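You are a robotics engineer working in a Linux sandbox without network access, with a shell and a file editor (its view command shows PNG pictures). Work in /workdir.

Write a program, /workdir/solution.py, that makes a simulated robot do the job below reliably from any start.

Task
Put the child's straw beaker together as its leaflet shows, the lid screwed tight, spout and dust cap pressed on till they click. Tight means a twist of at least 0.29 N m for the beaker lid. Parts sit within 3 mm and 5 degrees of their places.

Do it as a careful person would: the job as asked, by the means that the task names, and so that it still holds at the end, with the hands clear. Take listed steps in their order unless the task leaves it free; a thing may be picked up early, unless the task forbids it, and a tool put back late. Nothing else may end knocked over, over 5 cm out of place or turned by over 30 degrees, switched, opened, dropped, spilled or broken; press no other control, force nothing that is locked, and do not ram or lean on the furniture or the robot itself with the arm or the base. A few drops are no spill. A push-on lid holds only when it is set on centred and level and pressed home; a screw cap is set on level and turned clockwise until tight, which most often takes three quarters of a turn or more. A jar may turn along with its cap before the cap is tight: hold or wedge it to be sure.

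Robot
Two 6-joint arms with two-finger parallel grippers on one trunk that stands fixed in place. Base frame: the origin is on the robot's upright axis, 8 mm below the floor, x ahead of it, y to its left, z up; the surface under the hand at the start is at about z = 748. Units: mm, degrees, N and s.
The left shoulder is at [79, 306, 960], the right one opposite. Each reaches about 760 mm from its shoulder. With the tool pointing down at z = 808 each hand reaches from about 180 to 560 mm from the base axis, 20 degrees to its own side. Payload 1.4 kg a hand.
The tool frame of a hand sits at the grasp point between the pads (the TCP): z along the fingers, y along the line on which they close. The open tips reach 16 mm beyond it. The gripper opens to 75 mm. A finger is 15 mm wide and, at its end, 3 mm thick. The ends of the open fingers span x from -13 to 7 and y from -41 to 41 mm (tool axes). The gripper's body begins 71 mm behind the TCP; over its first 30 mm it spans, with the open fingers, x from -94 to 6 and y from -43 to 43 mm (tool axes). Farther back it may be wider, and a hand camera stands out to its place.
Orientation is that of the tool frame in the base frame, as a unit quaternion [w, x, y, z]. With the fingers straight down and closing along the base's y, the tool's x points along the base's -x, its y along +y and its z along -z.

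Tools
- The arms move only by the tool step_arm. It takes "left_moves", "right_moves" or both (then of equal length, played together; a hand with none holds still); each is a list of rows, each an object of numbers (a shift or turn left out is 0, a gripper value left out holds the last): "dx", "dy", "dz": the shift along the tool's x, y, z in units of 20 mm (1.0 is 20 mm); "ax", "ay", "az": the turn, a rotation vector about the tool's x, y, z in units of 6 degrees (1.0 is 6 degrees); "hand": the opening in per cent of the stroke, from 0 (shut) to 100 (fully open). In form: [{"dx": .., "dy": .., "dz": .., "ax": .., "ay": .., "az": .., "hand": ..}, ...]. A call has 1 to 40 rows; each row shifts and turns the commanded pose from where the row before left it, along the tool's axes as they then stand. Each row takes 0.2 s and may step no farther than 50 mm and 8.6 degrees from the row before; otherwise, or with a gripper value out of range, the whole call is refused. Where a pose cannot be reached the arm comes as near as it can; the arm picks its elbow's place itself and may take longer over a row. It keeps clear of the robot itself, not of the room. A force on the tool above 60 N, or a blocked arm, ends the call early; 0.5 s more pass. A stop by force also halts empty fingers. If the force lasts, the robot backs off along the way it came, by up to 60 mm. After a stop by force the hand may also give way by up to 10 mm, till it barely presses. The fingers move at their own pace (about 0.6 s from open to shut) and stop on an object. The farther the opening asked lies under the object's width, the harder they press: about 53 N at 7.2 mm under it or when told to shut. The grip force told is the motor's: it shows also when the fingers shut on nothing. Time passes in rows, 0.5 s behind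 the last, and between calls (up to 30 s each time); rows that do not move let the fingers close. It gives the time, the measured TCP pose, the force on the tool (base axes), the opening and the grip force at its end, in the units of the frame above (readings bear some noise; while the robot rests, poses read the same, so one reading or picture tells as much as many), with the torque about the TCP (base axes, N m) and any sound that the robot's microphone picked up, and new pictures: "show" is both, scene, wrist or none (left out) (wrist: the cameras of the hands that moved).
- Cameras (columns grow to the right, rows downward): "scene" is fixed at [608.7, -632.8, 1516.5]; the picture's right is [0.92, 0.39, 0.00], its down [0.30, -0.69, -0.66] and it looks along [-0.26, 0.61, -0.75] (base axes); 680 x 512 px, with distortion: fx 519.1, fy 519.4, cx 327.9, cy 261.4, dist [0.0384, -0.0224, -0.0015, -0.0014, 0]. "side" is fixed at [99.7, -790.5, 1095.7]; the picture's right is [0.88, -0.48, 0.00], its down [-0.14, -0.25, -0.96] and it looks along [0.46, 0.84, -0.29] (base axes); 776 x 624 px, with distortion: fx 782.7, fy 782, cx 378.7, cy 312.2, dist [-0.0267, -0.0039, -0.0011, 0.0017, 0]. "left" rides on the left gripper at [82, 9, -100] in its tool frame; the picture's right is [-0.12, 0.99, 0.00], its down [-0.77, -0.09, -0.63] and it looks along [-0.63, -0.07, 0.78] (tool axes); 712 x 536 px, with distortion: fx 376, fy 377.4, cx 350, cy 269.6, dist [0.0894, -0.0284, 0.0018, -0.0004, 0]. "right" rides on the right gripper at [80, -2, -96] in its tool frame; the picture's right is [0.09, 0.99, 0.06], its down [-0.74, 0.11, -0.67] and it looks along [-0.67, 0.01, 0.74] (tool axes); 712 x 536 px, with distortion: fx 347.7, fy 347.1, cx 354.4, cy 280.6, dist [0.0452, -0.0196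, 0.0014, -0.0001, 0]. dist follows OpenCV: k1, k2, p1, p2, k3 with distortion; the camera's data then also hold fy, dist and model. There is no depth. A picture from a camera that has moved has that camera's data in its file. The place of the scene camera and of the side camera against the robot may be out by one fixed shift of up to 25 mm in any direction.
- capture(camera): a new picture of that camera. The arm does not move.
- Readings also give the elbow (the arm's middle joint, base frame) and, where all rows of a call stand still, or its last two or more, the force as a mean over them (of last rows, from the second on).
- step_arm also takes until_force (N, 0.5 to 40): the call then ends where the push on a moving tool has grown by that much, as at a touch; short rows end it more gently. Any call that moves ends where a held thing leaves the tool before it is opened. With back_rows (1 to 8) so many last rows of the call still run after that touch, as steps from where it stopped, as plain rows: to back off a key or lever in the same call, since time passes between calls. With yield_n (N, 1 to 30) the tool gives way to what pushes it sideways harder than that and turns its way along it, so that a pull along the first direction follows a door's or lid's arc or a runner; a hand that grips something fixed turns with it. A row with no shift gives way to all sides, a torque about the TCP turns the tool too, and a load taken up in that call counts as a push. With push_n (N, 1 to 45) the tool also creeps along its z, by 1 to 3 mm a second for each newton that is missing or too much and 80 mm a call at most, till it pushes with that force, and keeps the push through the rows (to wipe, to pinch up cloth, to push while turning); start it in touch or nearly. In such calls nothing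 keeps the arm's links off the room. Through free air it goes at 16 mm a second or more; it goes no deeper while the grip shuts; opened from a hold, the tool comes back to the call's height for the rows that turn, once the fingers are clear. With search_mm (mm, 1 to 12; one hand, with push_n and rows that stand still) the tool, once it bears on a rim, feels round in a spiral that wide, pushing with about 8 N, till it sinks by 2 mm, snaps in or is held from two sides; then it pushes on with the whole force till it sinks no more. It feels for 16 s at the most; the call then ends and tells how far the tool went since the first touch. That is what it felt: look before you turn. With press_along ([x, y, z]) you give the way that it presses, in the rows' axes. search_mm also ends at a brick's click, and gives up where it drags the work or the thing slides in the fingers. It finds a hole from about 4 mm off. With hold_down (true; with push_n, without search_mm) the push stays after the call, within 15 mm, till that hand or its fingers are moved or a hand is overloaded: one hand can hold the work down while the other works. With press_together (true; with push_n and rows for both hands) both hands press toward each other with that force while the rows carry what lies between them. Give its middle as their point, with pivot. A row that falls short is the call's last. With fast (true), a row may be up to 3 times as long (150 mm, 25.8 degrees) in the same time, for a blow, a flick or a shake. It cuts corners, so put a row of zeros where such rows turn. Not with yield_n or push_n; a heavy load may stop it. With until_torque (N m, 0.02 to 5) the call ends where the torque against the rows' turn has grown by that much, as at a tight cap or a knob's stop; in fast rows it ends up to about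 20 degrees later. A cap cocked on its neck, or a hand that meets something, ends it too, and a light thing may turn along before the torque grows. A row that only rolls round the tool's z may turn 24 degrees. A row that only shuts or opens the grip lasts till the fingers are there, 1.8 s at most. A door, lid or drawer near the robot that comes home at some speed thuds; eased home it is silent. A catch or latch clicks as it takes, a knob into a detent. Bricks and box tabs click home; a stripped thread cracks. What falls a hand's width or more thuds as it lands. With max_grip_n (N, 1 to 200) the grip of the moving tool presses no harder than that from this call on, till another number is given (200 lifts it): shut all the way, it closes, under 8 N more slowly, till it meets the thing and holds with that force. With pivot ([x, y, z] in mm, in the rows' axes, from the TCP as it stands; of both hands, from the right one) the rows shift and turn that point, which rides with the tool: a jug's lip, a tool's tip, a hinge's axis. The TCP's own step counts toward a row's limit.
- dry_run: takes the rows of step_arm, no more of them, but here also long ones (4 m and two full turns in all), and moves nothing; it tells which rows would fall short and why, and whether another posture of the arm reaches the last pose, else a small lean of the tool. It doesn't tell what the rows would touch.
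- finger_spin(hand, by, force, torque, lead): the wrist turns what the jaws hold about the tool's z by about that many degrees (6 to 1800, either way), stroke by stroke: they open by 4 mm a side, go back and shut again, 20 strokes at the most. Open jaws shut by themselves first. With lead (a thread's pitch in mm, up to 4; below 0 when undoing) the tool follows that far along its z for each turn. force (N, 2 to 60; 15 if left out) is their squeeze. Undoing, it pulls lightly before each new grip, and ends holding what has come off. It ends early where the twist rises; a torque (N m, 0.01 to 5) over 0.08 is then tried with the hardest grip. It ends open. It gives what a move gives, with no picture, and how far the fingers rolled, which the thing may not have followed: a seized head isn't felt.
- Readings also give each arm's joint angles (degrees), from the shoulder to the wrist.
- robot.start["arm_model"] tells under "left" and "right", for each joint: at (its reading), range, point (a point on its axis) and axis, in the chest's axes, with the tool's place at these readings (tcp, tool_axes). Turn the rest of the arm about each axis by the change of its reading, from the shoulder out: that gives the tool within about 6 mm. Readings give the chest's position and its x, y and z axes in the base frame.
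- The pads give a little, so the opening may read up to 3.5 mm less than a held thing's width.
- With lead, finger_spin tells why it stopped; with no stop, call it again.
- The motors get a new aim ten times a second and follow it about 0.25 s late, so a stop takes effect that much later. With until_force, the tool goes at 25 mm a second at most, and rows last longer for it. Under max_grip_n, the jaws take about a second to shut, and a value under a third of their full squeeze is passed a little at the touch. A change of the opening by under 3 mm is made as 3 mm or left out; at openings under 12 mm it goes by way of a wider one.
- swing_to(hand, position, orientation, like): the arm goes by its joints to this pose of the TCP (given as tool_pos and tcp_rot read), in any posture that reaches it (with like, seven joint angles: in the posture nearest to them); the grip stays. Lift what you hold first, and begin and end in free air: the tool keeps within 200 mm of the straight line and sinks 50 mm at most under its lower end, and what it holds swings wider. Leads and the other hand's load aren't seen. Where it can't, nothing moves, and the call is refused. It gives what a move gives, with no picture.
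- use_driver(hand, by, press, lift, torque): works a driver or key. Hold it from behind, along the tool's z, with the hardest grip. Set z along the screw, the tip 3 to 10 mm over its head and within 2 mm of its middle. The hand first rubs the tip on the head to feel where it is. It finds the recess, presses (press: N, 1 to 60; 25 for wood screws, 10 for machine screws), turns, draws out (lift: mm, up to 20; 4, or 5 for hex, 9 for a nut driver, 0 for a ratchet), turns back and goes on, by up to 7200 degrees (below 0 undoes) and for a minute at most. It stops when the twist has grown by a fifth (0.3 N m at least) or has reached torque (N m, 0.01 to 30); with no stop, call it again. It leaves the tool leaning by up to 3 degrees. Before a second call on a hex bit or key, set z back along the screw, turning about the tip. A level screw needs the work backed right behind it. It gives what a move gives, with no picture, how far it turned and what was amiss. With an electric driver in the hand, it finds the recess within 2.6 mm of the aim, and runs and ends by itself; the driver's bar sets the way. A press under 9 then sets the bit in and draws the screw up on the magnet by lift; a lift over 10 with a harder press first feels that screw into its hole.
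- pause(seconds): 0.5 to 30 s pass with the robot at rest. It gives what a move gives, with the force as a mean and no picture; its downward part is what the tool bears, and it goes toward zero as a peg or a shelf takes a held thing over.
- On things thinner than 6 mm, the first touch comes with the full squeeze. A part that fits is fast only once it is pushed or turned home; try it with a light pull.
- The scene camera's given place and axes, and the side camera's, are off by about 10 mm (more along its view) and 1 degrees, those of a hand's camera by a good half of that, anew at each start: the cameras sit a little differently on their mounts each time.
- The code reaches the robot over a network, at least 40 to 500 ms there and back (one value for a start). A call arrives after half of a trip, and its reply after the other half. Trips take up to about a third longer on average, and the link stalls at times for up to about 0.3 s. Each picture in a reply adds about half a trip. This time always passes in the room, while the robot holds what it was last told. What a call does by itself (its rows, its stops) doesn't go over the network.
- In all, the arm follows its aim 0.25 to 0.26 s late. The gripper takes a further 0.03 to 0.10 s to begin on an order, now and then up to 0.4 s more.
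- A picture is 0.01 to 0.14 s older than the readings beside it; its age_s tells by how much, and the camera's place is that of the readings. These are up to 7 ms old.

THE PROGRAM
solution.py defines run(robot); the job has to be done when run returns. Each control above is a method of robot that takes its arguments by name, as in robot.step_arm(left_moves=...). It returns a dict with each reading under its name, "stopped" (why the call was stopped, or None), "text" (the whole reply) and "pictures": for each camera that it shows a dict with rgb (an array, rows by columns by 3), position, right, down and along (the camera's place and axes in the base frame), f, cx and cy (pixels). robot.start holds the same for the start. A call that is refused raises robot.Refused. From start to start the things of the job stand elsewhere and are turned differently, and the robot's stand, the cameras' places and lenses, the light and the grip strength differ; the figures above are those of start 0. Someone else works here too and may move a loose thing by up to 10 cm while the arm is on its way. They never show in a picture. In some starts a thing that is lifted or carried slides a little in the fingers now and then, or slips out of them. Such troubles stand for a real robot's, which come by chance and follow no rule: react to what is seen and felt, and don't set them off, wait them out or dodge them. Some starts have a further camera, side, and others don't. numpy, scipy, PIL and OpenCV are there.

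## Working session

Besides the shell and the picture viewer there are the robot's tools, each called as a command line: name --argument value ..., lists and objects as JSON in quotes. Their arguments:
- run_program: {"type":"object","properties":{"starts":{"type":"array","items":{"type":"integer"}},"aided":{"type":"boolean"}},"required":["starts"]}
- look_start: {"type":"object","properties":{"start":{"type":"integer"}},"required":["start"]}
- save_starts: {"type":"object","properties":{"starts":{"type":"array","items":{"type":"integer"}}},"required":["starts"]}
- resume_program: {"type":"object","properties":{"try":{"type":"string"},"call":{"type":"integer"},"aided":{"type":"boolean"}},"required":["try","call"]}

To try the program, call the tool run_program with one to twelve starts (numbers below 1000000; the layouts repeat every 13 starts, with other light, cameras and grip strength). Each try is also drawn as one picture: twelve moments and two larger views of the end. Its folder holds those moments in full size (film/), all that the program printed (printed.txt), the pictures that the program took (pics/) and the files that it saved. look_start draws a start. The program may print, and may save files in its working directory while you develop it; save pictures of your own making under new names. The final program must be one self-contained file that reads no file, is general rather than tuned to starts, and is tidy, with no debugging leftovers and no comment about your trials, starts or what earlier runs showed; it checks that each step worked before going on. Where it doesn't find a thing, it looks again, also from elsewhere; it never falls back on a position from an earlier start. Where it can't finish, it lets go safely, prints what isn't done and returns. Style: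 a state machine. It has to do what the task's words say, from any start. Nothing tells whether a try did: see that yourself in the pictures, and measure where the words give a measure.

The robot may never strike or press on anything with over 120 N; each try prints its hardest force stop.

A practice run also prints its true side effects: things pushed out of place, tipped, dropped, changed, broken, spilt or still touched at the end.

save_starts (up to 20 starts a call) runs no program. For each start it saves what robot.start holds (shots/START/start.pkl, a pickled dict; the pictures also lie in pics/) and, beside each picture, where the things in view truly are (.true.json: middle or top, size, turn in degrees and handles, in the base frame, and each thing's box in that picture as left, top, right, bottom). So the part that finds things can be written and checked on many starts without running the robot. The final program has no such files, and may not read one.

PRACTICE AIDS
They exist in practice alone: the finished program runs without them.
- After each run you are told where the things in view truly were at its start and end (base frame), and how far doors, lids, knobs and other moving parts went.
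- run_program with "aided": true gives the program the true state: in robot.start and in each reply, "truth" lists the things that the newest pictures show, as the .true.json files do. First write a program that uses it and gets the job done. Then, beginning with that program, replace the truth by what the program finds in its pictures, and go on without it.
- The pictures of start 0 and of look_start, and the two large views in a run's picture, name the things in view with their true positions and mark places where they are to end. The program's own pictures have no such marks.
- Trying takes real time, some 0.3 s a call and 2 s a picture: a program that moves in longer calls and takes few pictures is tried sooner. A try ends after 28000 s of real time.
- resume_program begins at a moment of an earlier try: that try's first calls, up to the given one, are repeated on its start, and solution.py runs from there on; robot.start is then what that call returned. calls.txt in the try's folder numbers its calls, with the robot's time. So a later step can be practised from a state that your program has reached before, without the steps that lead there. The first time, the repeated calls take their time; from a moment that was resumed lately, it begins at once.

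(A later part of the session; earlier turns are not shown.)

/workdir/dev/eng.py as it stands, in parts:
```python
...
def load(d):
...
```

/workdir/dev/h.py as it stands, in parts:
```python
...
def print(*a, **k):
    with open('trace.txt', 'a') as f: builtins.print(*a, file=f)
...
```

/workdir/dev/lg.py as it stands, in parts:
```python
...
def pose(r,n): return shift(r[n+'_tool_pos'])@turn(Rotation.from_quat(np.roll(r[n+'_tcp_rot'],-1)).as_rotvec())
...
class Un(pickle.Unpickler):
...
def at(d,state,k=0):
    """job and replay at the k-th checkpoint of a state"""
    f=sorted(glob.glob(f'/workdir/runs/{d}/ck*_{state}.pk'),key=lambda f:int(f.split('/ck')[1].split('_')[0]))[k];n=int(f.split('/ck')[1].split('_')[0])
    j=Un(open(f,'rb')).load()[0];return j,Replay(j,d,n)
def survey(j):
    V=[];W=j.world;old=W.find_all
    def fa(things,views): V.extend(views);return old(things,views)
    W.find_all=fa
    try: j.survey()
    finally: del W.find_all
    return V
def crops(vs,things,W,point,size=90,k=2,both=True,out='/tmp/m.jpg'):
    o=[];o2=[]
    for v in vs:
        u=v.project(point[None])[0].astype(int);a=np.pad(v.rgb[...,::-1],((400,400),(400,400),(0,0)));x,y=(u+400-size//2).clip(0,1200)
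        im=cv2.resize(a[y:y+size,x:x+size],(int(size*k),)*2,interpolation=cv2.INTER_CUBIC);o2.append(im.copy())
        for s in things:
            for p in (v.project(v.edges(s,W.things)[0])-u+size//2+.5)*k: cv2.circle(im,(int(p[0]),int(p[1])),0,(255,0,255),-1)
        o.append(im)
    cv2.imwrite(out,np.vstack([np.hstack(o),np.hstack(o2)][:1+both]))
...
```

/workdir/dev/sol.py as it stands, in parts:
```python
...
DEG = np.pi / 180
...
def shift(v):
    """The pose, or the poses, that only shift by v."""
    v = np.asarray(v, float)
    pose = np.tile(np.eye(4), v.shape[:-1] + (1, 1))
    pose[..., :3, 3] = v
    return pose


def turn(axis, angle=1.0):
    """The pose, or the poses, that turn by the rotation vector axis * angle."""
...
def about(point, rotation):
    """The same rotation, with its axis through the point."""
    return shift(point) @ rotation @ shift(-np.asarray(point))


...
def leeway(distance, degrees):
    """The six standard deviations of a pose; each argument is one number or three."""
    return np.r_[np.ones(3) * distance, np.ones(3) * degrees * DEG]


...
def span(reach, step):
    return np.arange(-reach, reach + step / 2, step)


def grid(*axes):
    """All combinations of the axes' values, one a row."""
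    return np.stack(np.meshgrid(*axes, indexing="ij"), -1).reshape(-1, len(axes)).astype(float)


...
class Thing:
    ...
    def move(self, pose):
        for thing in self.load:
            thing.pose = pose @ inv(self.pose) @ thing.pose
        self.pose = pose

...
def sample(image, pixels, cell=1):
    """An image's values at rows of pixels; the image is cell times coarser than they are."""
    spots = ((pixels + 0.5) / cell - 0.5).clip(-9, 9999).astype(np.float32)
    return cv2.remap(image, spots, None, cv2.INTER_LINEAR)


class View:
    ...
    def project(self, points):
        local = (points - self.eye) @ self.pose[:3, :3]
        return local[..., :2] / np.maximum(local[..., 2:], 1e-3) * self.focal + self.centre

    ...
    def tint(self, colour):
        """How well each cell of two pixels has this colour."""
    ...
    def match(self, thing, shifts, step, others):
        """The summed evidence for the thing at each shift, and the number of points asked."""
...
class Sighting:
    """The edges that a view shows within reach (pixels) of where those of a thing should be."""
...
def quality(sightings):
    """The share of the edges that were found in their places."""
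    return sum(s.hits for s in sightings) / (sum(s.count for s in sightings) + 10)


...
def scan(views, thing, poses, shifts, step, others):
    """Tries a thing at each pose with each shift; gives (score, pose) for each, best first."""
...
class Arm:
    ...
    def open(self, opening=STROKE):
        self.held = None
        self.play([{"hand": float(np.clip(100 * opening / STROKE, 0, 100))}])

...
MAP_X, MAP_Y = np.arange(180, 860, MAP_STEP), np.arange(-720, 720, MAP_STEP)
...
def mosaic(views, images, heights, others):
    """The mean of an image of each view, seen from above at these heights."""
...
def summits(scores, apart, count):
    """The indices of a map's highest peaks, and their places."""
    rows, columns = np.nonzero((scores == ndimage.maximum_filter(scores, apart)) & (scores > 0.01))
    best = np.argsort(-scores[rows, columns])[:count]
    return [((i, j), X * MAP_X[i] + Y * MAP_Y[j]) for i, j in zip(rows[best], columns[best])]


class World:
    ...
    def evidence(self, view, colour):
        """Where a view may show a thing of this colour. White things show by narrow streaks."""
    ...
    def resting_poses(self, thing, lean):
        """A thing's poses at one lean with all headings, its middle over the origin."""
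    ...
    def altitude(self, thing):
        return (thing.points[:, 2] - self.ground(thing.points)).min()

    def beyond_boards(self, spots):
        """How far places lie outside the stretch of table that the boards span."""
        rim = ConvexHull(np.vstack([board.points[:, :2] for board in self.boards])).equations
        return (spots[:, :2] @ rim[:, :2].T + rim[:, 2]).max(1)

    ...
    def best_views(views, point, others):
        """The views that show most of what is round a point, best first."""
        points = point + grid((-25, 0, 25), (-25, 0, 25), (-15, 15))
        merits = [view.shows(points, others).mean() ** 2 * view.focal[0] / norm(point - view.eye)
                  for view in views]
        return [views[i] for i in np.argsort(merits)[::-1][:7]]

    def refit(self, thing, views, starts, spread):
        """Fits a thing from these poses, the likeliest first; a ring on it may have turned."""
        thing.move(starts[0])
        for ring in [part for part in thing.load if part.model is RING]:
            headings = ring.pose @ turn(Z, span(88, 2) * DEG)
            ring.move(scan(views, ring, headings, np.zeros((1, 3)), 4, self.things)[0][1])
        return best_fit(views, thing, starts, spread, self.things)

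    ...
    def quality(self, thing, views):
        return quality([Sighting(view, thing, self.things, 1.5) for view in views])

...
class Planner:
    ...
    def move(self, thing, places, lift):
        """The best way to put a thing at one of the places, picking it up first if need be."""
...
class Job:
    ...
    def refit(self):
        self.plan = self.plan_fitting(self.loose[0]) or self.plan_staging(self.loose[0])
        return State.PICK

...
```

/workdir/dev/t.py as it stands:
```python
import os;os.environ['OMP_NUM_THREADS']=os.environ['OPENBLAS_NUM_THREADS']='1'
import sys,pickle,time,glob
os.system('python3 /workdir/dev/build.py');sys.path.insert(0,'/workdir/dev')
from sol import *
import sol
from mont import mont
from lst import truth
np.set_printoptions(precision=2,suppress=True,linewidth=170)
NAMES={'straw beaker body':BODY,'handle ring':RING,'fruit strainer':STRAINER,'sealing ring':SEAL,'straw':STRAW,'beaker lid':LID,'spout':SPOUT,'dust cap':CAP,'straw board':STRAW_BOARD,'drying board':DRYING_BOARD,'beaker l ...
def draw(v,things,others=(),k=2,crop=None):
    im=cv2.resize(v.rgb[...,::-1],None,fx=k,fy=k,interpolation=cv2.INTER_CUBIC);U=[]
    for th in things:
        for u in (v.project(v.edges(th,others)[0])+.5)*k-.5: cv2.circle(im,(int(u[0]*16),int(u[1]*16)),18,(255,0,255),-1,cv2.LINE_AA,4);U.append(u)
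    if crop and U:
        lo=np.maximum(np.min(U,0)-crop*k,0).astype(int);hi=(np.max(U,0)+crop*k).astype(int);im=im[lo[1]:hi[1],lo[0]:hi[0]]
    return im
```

```bash
cd /workdir && cut -c1-150 runs/046_start44/trace.txt
```

```text
== 329 t=0 cpu=1 TIGHTEN
     333 track beaker body 0.70 [-1.2  1.2  0.1  0.6  0.2  0.3]
    337 grasp [ 0.1  0.5 -0.3  0.  -0.1 -0.1]
    338 width 60.5 62.71
     340 track beaker body 0.65 [ 1.  -0.2 -0.1 -0.2 -0.1 -0.8]
     343 track beaker body 0.63 [ 0.4  0.  -0.5  0.1  0.2  0.2]
     345 track beaker body 0.62 [ 1.1  2.8 -0.   0.1 -1.  -0.4]
    348 width 59.8 62.71
    364 twists [0.0, 0.04, 0.06, 0.03, 0.04, 0.09, 0.04, 0.02, 0.02, 0.03, 0.01, 0.08, 0.08, 0.09, 0.1, 0.09, 0.25]
     371 track beaker body 0.60 [ 0.4  4.2 -0.3  0.1 -0.8 -0.7]
    374 width 59.8 62.71
    378 twists [0.0, 0.16, 0.41, 0.61, 0.94]
     385 track beaker body 0.57 [ 0.5  0.1 -0.1  0.1  0.2  0.4]
== 385 t=953 cpu=15 CHOOSE
== 385 t=953 cpu=15 PUT_DOWN
     388 track beaker body 0.61 [-0.3  0.1 -0.   0.1  0.2  0.5]
     394 track beaker body 0.68 [-0.7  1.7  0.5  0.6  0.7 -1.3]
== 394 t=978 cpu=17 CHOOSE
== 394 t=978 cpu=19 PICK straw right cost 33 pitch 30 open 60 [ 0. 52. 56. 41. -7.  6.]
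     398 track straw 0.79 [-2.5 -0.2  3.2 -0.1  0.4 -0. ]
    401 grasp [-0.1 -0.6 -0.3 -0.2  0.1 -0. ]
    402 width 14.8 15.78
     404 track straw 0.74 [ 0.6  0.1 -0.9  0.1 -1.2  0. ]
== 404 t=1010 cpu=20 SET_ON
END 404 cpu=20 ["the straw isn't fitted"]
straw
== 404 t=1010 cpu=20 LEAVE
     408 track straw 0.72 [ 0.1 -0.  -0.8 -0.1  0.4  0.1]
     410 track straw 0.66 [ 0.2  0.2 -1.1  0.   0.5  0. ]
     416 track straw 0.25 [0. 0. 0. 0. 0. 0.]
== 420 t=1050 cpu=21 END
END 420 cpu=21 ["the straw isn't fitted"]
["the straw isn't fitted", "the spout isn't fitted", "the dust cap isn't fitted"]
```

```bash
cd /workdir && tail -2 runs/046_start44/calls.txt; echo '{"from":"/workdir/runs/046_start44/ck420_END.pk","state":"SURVEY","setbacks":3}' > dev/cfg.json
```

```text
419 1048.1 s step_arm
420 1049.5 s step_arm
```

resume_program --try "046_start44" --call 420

```text
start 44: the program ran to its end; ended at 1578 s after 222 calls; force stops 0; side effects: none; picture: runs/047_start44/film.png
truly, at the start (base frame, mm): straw beaker body middle [507.0, 28.0, 793.0], turned 53.0 degrees; handle ring middle [611.0, 293.0, 767.0], turned -7.0 degrees; fruit strainer middle [398.0, 316.0, 776.0], turned -15.0 degrees; sealing ring middle [475.0, 143.0, 763.0], turned -30.0 degrees; straw middle [627.0, -317.0, 810.0], turned 20.0 degrees; beaker lid middle [443.0, -158.0, 766.0], turned 115.0 degrees; spout middle [585.0, -391.0, 762.0], turned 15.0 degrees; dust cap middle [458.0, -364.0, 775.0], turned 61.0 degrees; straw board middle [549.0, -277.0, 766.0], turned -85.0 degrees; drying board middle [528.0, 215.0, 777.0], turned -81.0 degrees
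truly, at the end (base frame, mm): straw beaker body middle [436.0, -49.0, 793.0], turned 129.0 degrees; handle ring middle [436.0, -49.0, 799.0], turned -92.0 degrees; straw middle [523.0, -276.0, 756.0], turned 78.0 degrees; beaker lid middle [436.0, -49.0, 846.0], turned -155.0 degrees; spout middle [585.0, -391.0, 762.0], turned 15.0 degrees; dust cap middle [458.0, -364.0, 775.0], turned 61.0 degrees; straw board middle [549.0, -277.0, 766.0], turned -85.0 degrees; drying board middle [528.0, 215.0, 777.0], turned -81.0 degrees
SETBACK 474 CHOOSE (4): the straw isn't found
SETBACK 530 CHOOSE (4): the straw isn't found
SETBACK 586 PICK (4): the next part can't be reached
SETBACK 642 PICK (4): the next part can't be reached
END 642 cpu=201 ["the straw isn't fitted"]
```

```bash
cd /workdir && python3 dev/st.py 047; grep found runs/047*/trace.txt
```

```text
047_start44 <<474 CHOOSE (4): the straw isn't found>> <<530 CHOOSE (4): the straw isn't found>> | PICK? <<586 PICK (4): the next part can't be reached>> | PICK? <<642 PICK (4): the next part can't be reached>> LOW  

    found beaker body 0.71 (array([437.2, -46.4, 742.6]), 1)
    found spout 0.79 (array([ 592.5, -408.4,  763.9]), 89)
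    found dust cap 0.6 (array([ 460.3, -359.8,  750.8]), 0)
    found straw 0.48 None
SETBACK 474 CHOOSE (4): the straw isn't found
    found beaker body 0.73 (array([437.4, -46.2, 742.3]), 1)
    found spout 0.76 (array([ 592.7, -408.1,  763.7]), 89)
    found dust cap 0.6 (array([ 460.2, -359.7,  750.8]), 0)
    found straw 0.48 None
SETBACK 530 CHOOSE (4): the straw isn't found
    found beaker body 0.71 (array([437.2, -46.5, 742.5]), 1)
    found spout 0.76 (array([ 592.7, -408.2,  763.5]), 89)
    found dust cap 0.6 (array([ 460.1, -359.9,  751.1]), 0)
    found straw 0.54 (array([729.4, 169.1, 749.5]), 85)
    found beaker body 0.7 (array([437. , -46.3, 742.5]), 1)
    found spout 0.79 (array([ 592.7, -408. ,  763.7]), 89)
    found dust cap 0.6 (array([ 460. , -359.8,  751.1]), 0)
    found straw 0.56 (array([728.9, 169.1, 750.1]), 86)
```

```bash
cd /workdir && cat > dev/x.py <<'E'
from lg import *
j,R=at('047_start44','SURVEY',0);V=survey(j);W=j.world;c=W.parts[5]
for a in j.arms: a.robot=None
W.robot=None
class Pk(pickle.Pickler):
    def persistent_id(s,o):
        if isinstance(o,(Model,type)):
            for k,v in vars(sol).items():
                if v is o: return k
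Pk(open('/tmp/straw1.pk','wb')).dump((j,V))
oth=[t for t in W.things if t is not c]
spot=np.array([528,-278,0.]);near=W.best_views(V,spot+756*Z,oth)
P=W.resting_poses(c,88);rk=scan(near[:4],c,shift(spot)@P,grid(span(28,4),span(28,4),(0,8,16)),4,oth)
print([(round(s,2),p[:3,3].round(),p[:2,2].round(2)) for s,p in rk[:4]])
print(W.refit(c,near,[p for _,p in rk[:2]],leeway(5,12)),c.middle,W.altitude(c),[round(W.quality(c,[v]),2) for v in near])
crops(near,[c],W,spot+756*Z,170,1.5)
im=[W.evidence(v,'white') for v in V]
h=W.table.height+8+15*np.array([.4,.65,.9]);m=mosaic(V,im,h,oth);votes=ndimage.gaussian_filter(m,120/4/8)
votes/=1+W.beyond_boards(grid(MAP_X,MAP_Y)).clip(0).reshape(votes.shape)/100
print([(s[:2].tolist(),round(float(votes[i]),2)) for i,s in summits(votes,5,20)])
a=cv2.imread('/tmp/m.jpg');b=cv2.resize((m/m.max()*255).astype(np.uint8),(a.shape[1]//2,420),interpolation=0);b=np.hstack([b,cv2.resize((votes/votes.max()*255).astype(np.uint8),(a.shape[1]-b.shape[1],420),interpolation=0)])
cv2.imwrite('/tmp/m.jpg',np.vstack([a,cv2.cvtColor(b,8)]))
E
cd dev; python3 x.py | sed 's/np.float64//g;s/array//g'
```

```text
[((0.43), ([ 461., -262.,  755.]), ([ 0.97, -0.26])), ((0.34), ([ 459., -274.,  747.]), ([ 1., -0.])), ((0.25), ([ 587., -298.,  747.]), ([-0.97,  0.26])), ((0.24), ([ 593., -278.,  755.]), ([-1.,  0.]))]
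0.44997676350350013 [ 519.5  -273.45  747.32] -11.298125328151173 [(0.3), (0.34), (0.33), (0.39), (0.4), (0.4), (0.48)]
[([524.0, -272.0], 0.27), ([420.0, -368.0], 0.17), ([460.0, 280.0], 0.17), ([636.0, 216.0], 0.15), ([212.0, 496.0], 0.14), ([652.0, -352.0], 0.14), ([220.0, -608.0], 0.12), ([556.0, -648.0], 0.12), ([372.0, -488.0], 0.1), ([476.0, 128.0], 0.09), ([428.0, -648.0], 0.09), ([180.0, -384.0], 0.07), ([660.0, -136.0], 0.06), ([180.0, 280.0], 0.06), ([380.0, 624.0], 0.04), ([484.0, 616.0], 0.04), ([412.0, -168.0], 0.03), ([324.0, 144.0], 0.03), ([820.0, -240.0], 0.03), ([620.0, 352.0], 0.03)]
```

View /tmp/m.jpg

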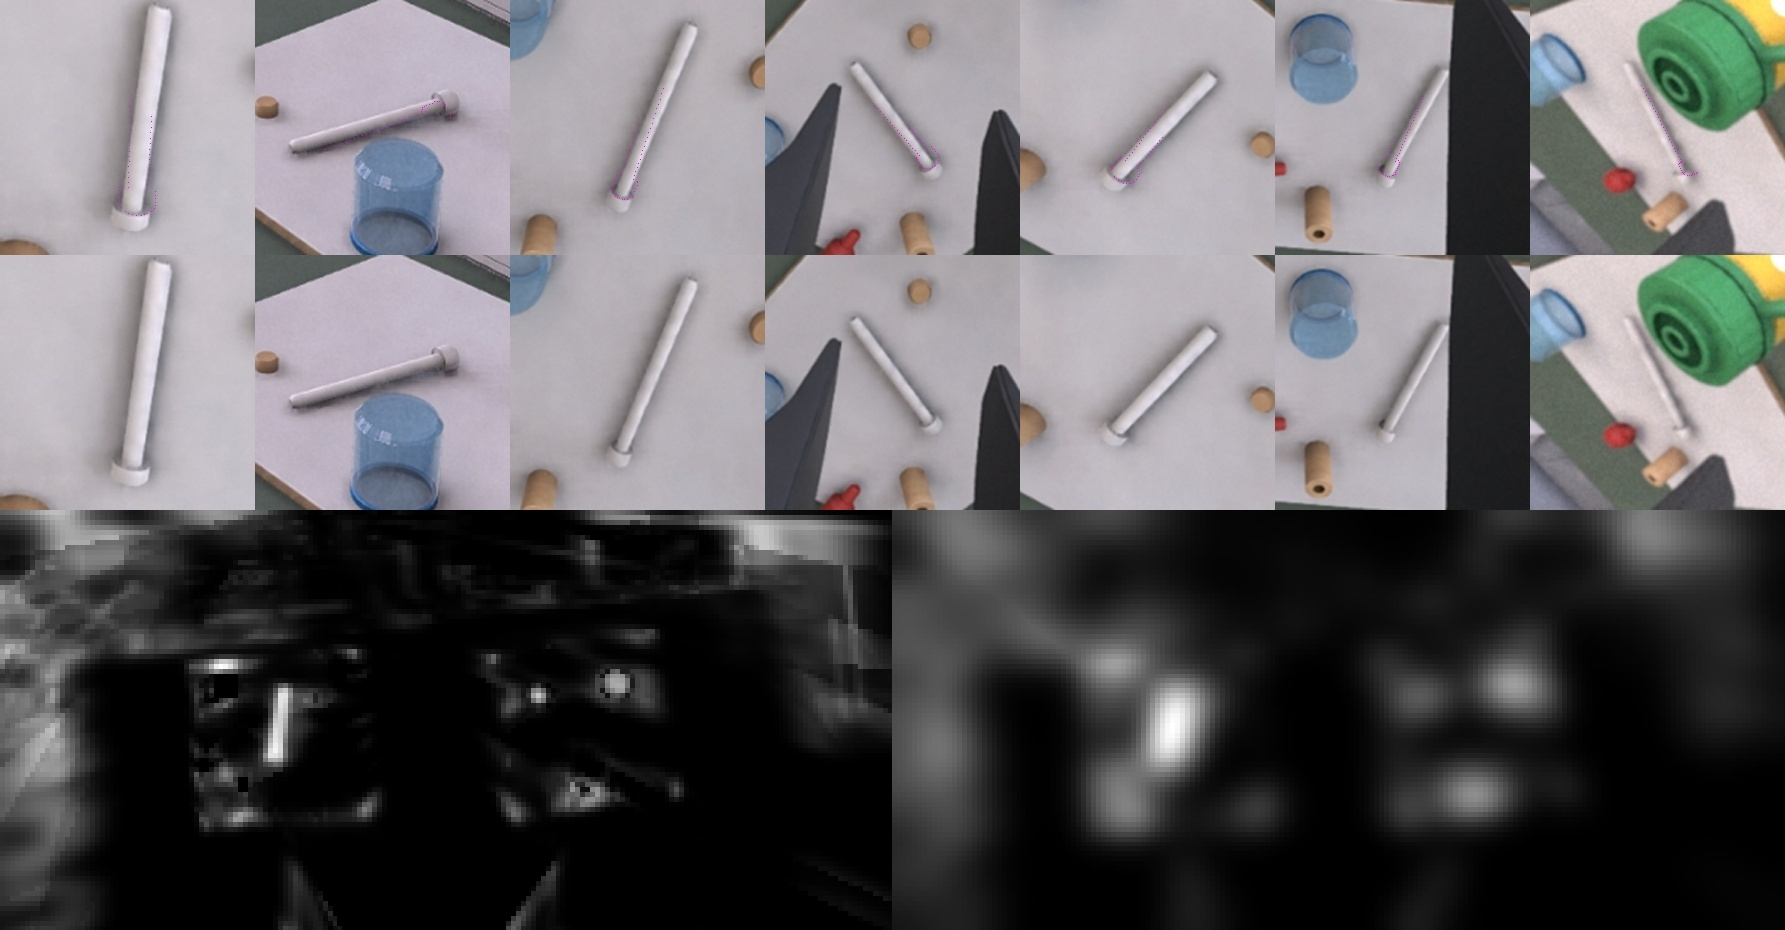

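```bash
cd /workdir && cat > dev/y.py <<'E'
from lg import *
j,V=Un(open('/tmp/straw1.pk','rb')).load();W=j.world;c=W.parts[5]
oth=[t for t in W.things if t is not c]
spot=np.array([528,-278,0.]);near=W.best_views(V,spot+756*Z,oth)
P=W.resting_poses(c,88);rk=scan(near[:4],c,shift(spot)@P,grid(span(28,4),span(28,4),(0,8,16)),4,oth)
def go(p): print(round(W.refit(c,near,[p],leeway(5,12)),2),c.middle,c.pose[:3,2],round(W.altitude(c),1),[round(W.quality(c,[v]),2) for v in near],[round(Sighting(v,c,oth,1).coloured,2) for v in near])
go(rk[0][1])
c.move(rk[0][1]);m=c.middle;p=c.pose
r2=scan(near,c,about(m,turn(Z,span(8,2)*DEG))@p,grid(span(12,1.5),span(12,1.5),(-2,0,2)),2,oth)
print([(round(s,2),(p@shift(60*Z))[:3,3].round()) for s,p in r2[:3]]);go(r2[0][1])
crops(near[:5],[c],W,spot+756*Z,170,2.2,both=False)
E
cd dev; python3 y.py | sed 's/np.float[0-9]*//g;s/array//g'
```

```text
0.36 [ 525.2  -277.56  754.89] [ 0.96 -0.26 -0.04] -6.2 [(0.22), (0.35), (0.32), (0.35), (0.3), (0.32), (0.46)] [(1.0), (0.9), (1.0), (1.0), (1.0), (1.0), (1.0)]
[((0.46), ([ 522., -279.,  757.])), ((0.45), ([ 522., -279.,  757.])), ((0.41), ([ 522., -279.,  755.]))]
0.31 [ 525.64 -279.6   754.95] [ 0.98 -0.19  0.01] -3.2 [(0.22), (0.23), (0.28), (0.28), (0.23), (0.39), (0.36)] [(1.0), (0.83), (1.0), (1.0), (1.0), (1.0), (1.0)]
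```

View /tmp/m.jpg

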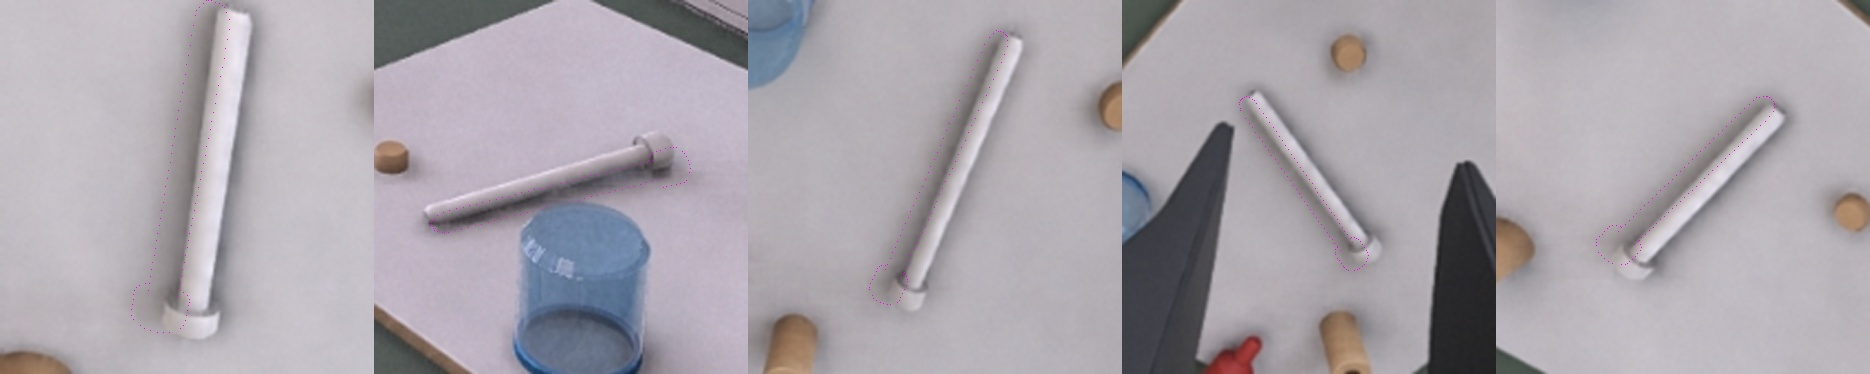

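```bash
cd /workdir && cat >> dev/y.py <<'E'
p=r2[0][1];side=np.cross(Z,p[:3,2])
go(shift(6*side)@p);T=c.pose
crops(near[:5],[c],W,spot+756*Z,170,2.2,both=False)
S=span(10,2)[:,None]*side
for step in (4,2):
    c.move(T);r=[v.match(c,S,step,oth) for v in near[:4]];print(step,sum(a for a,b in r)/sum(b for a,b in r))
v=near[0];u=v.project(c.middle+span(10,1)[:,None]*side);print(sample(v.tint('white'),u[None],2),sample(v.rgb,u[None])[0].T)
E
cd dev; python3 y.py | sed 's/np.float[0-9]*//g;s/array//g' | tail -n +4
```

```text
0.67 [ 526.02 -272.26  758.15] [ 0.99 -0.15  0.02] 0.5 [(0.69), (0.57), (0.7), (0.67), (0.67), (0.62), (0.39)] [(1.0), (0.98), (1.0), (1.0), (1.0), (0.99), (1.0)]
4 [0.38 0.48 0.41 0.27 0.24 0.39 0.36 0.29 0.26 0.28 0.19]
2 [0.38 0.48 0.41 0.27 0.24 0.39 0.36 0.29 0.26 0.28 0.19]
[[1. 1. 1. 1. 1. 1. 1. 1. 1. 1. 1. 1. 1. 1. 1. 1. 1. 1. 1. 1. 1.]] [[155 149 142 136 131 124 162 181 198 209 218 223 226 227 188 132 143 154 163 172 179]
 [148 142 136 130 125 118 156 174 190 202 211 218 221 223 186 130 143 152 160 169 175]
 [150 144 137 132 126 119 157 175 192 207 218 225 231 236 196 138 149 158 166 174 179]]
```

View /tmp/m.jpg

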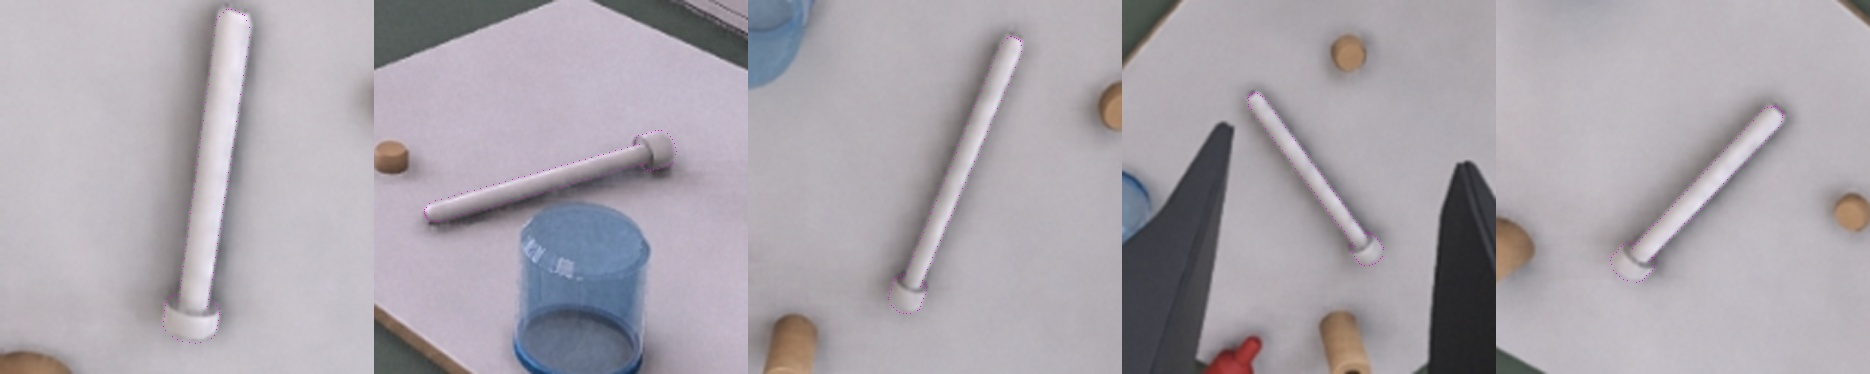

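```bash
cd /workdir && ls && wc -l src/*.py && cat dev/build.py
```

```text
dev
pics
runs
shots
solution.py
src
start0
v
   313 src/a_geometry.py
   392 src/b_shapes.py
   279 src/c_vision.py
   189 src/d_arm.py
   370 src/e_world.py
   261 src/f_planning.py
   643 src/g_job.py
  2447 total
import glob,sys,re
s=''.join(open(f).read() for f in sorted(glob.glob('/workdir/src/*.py')))
open('/workdir/dev/sol.py','w').write(s)
if sys.argv[1:]==['final']:
    s=s.replace('def TRACE(*a): pass\n\n\n','')
    s=re.sub(r'^ *TRACE\(.*\n','',s,flags=re.M);assert 'TRACE' not in s
    open('/workdir/solution.py','w').write(s)
elif len(sys.argv)>1:
    open('/workdir/solution.py','w').write(s+''.join(open(f).read() for f in sys.argv[1:]))
```

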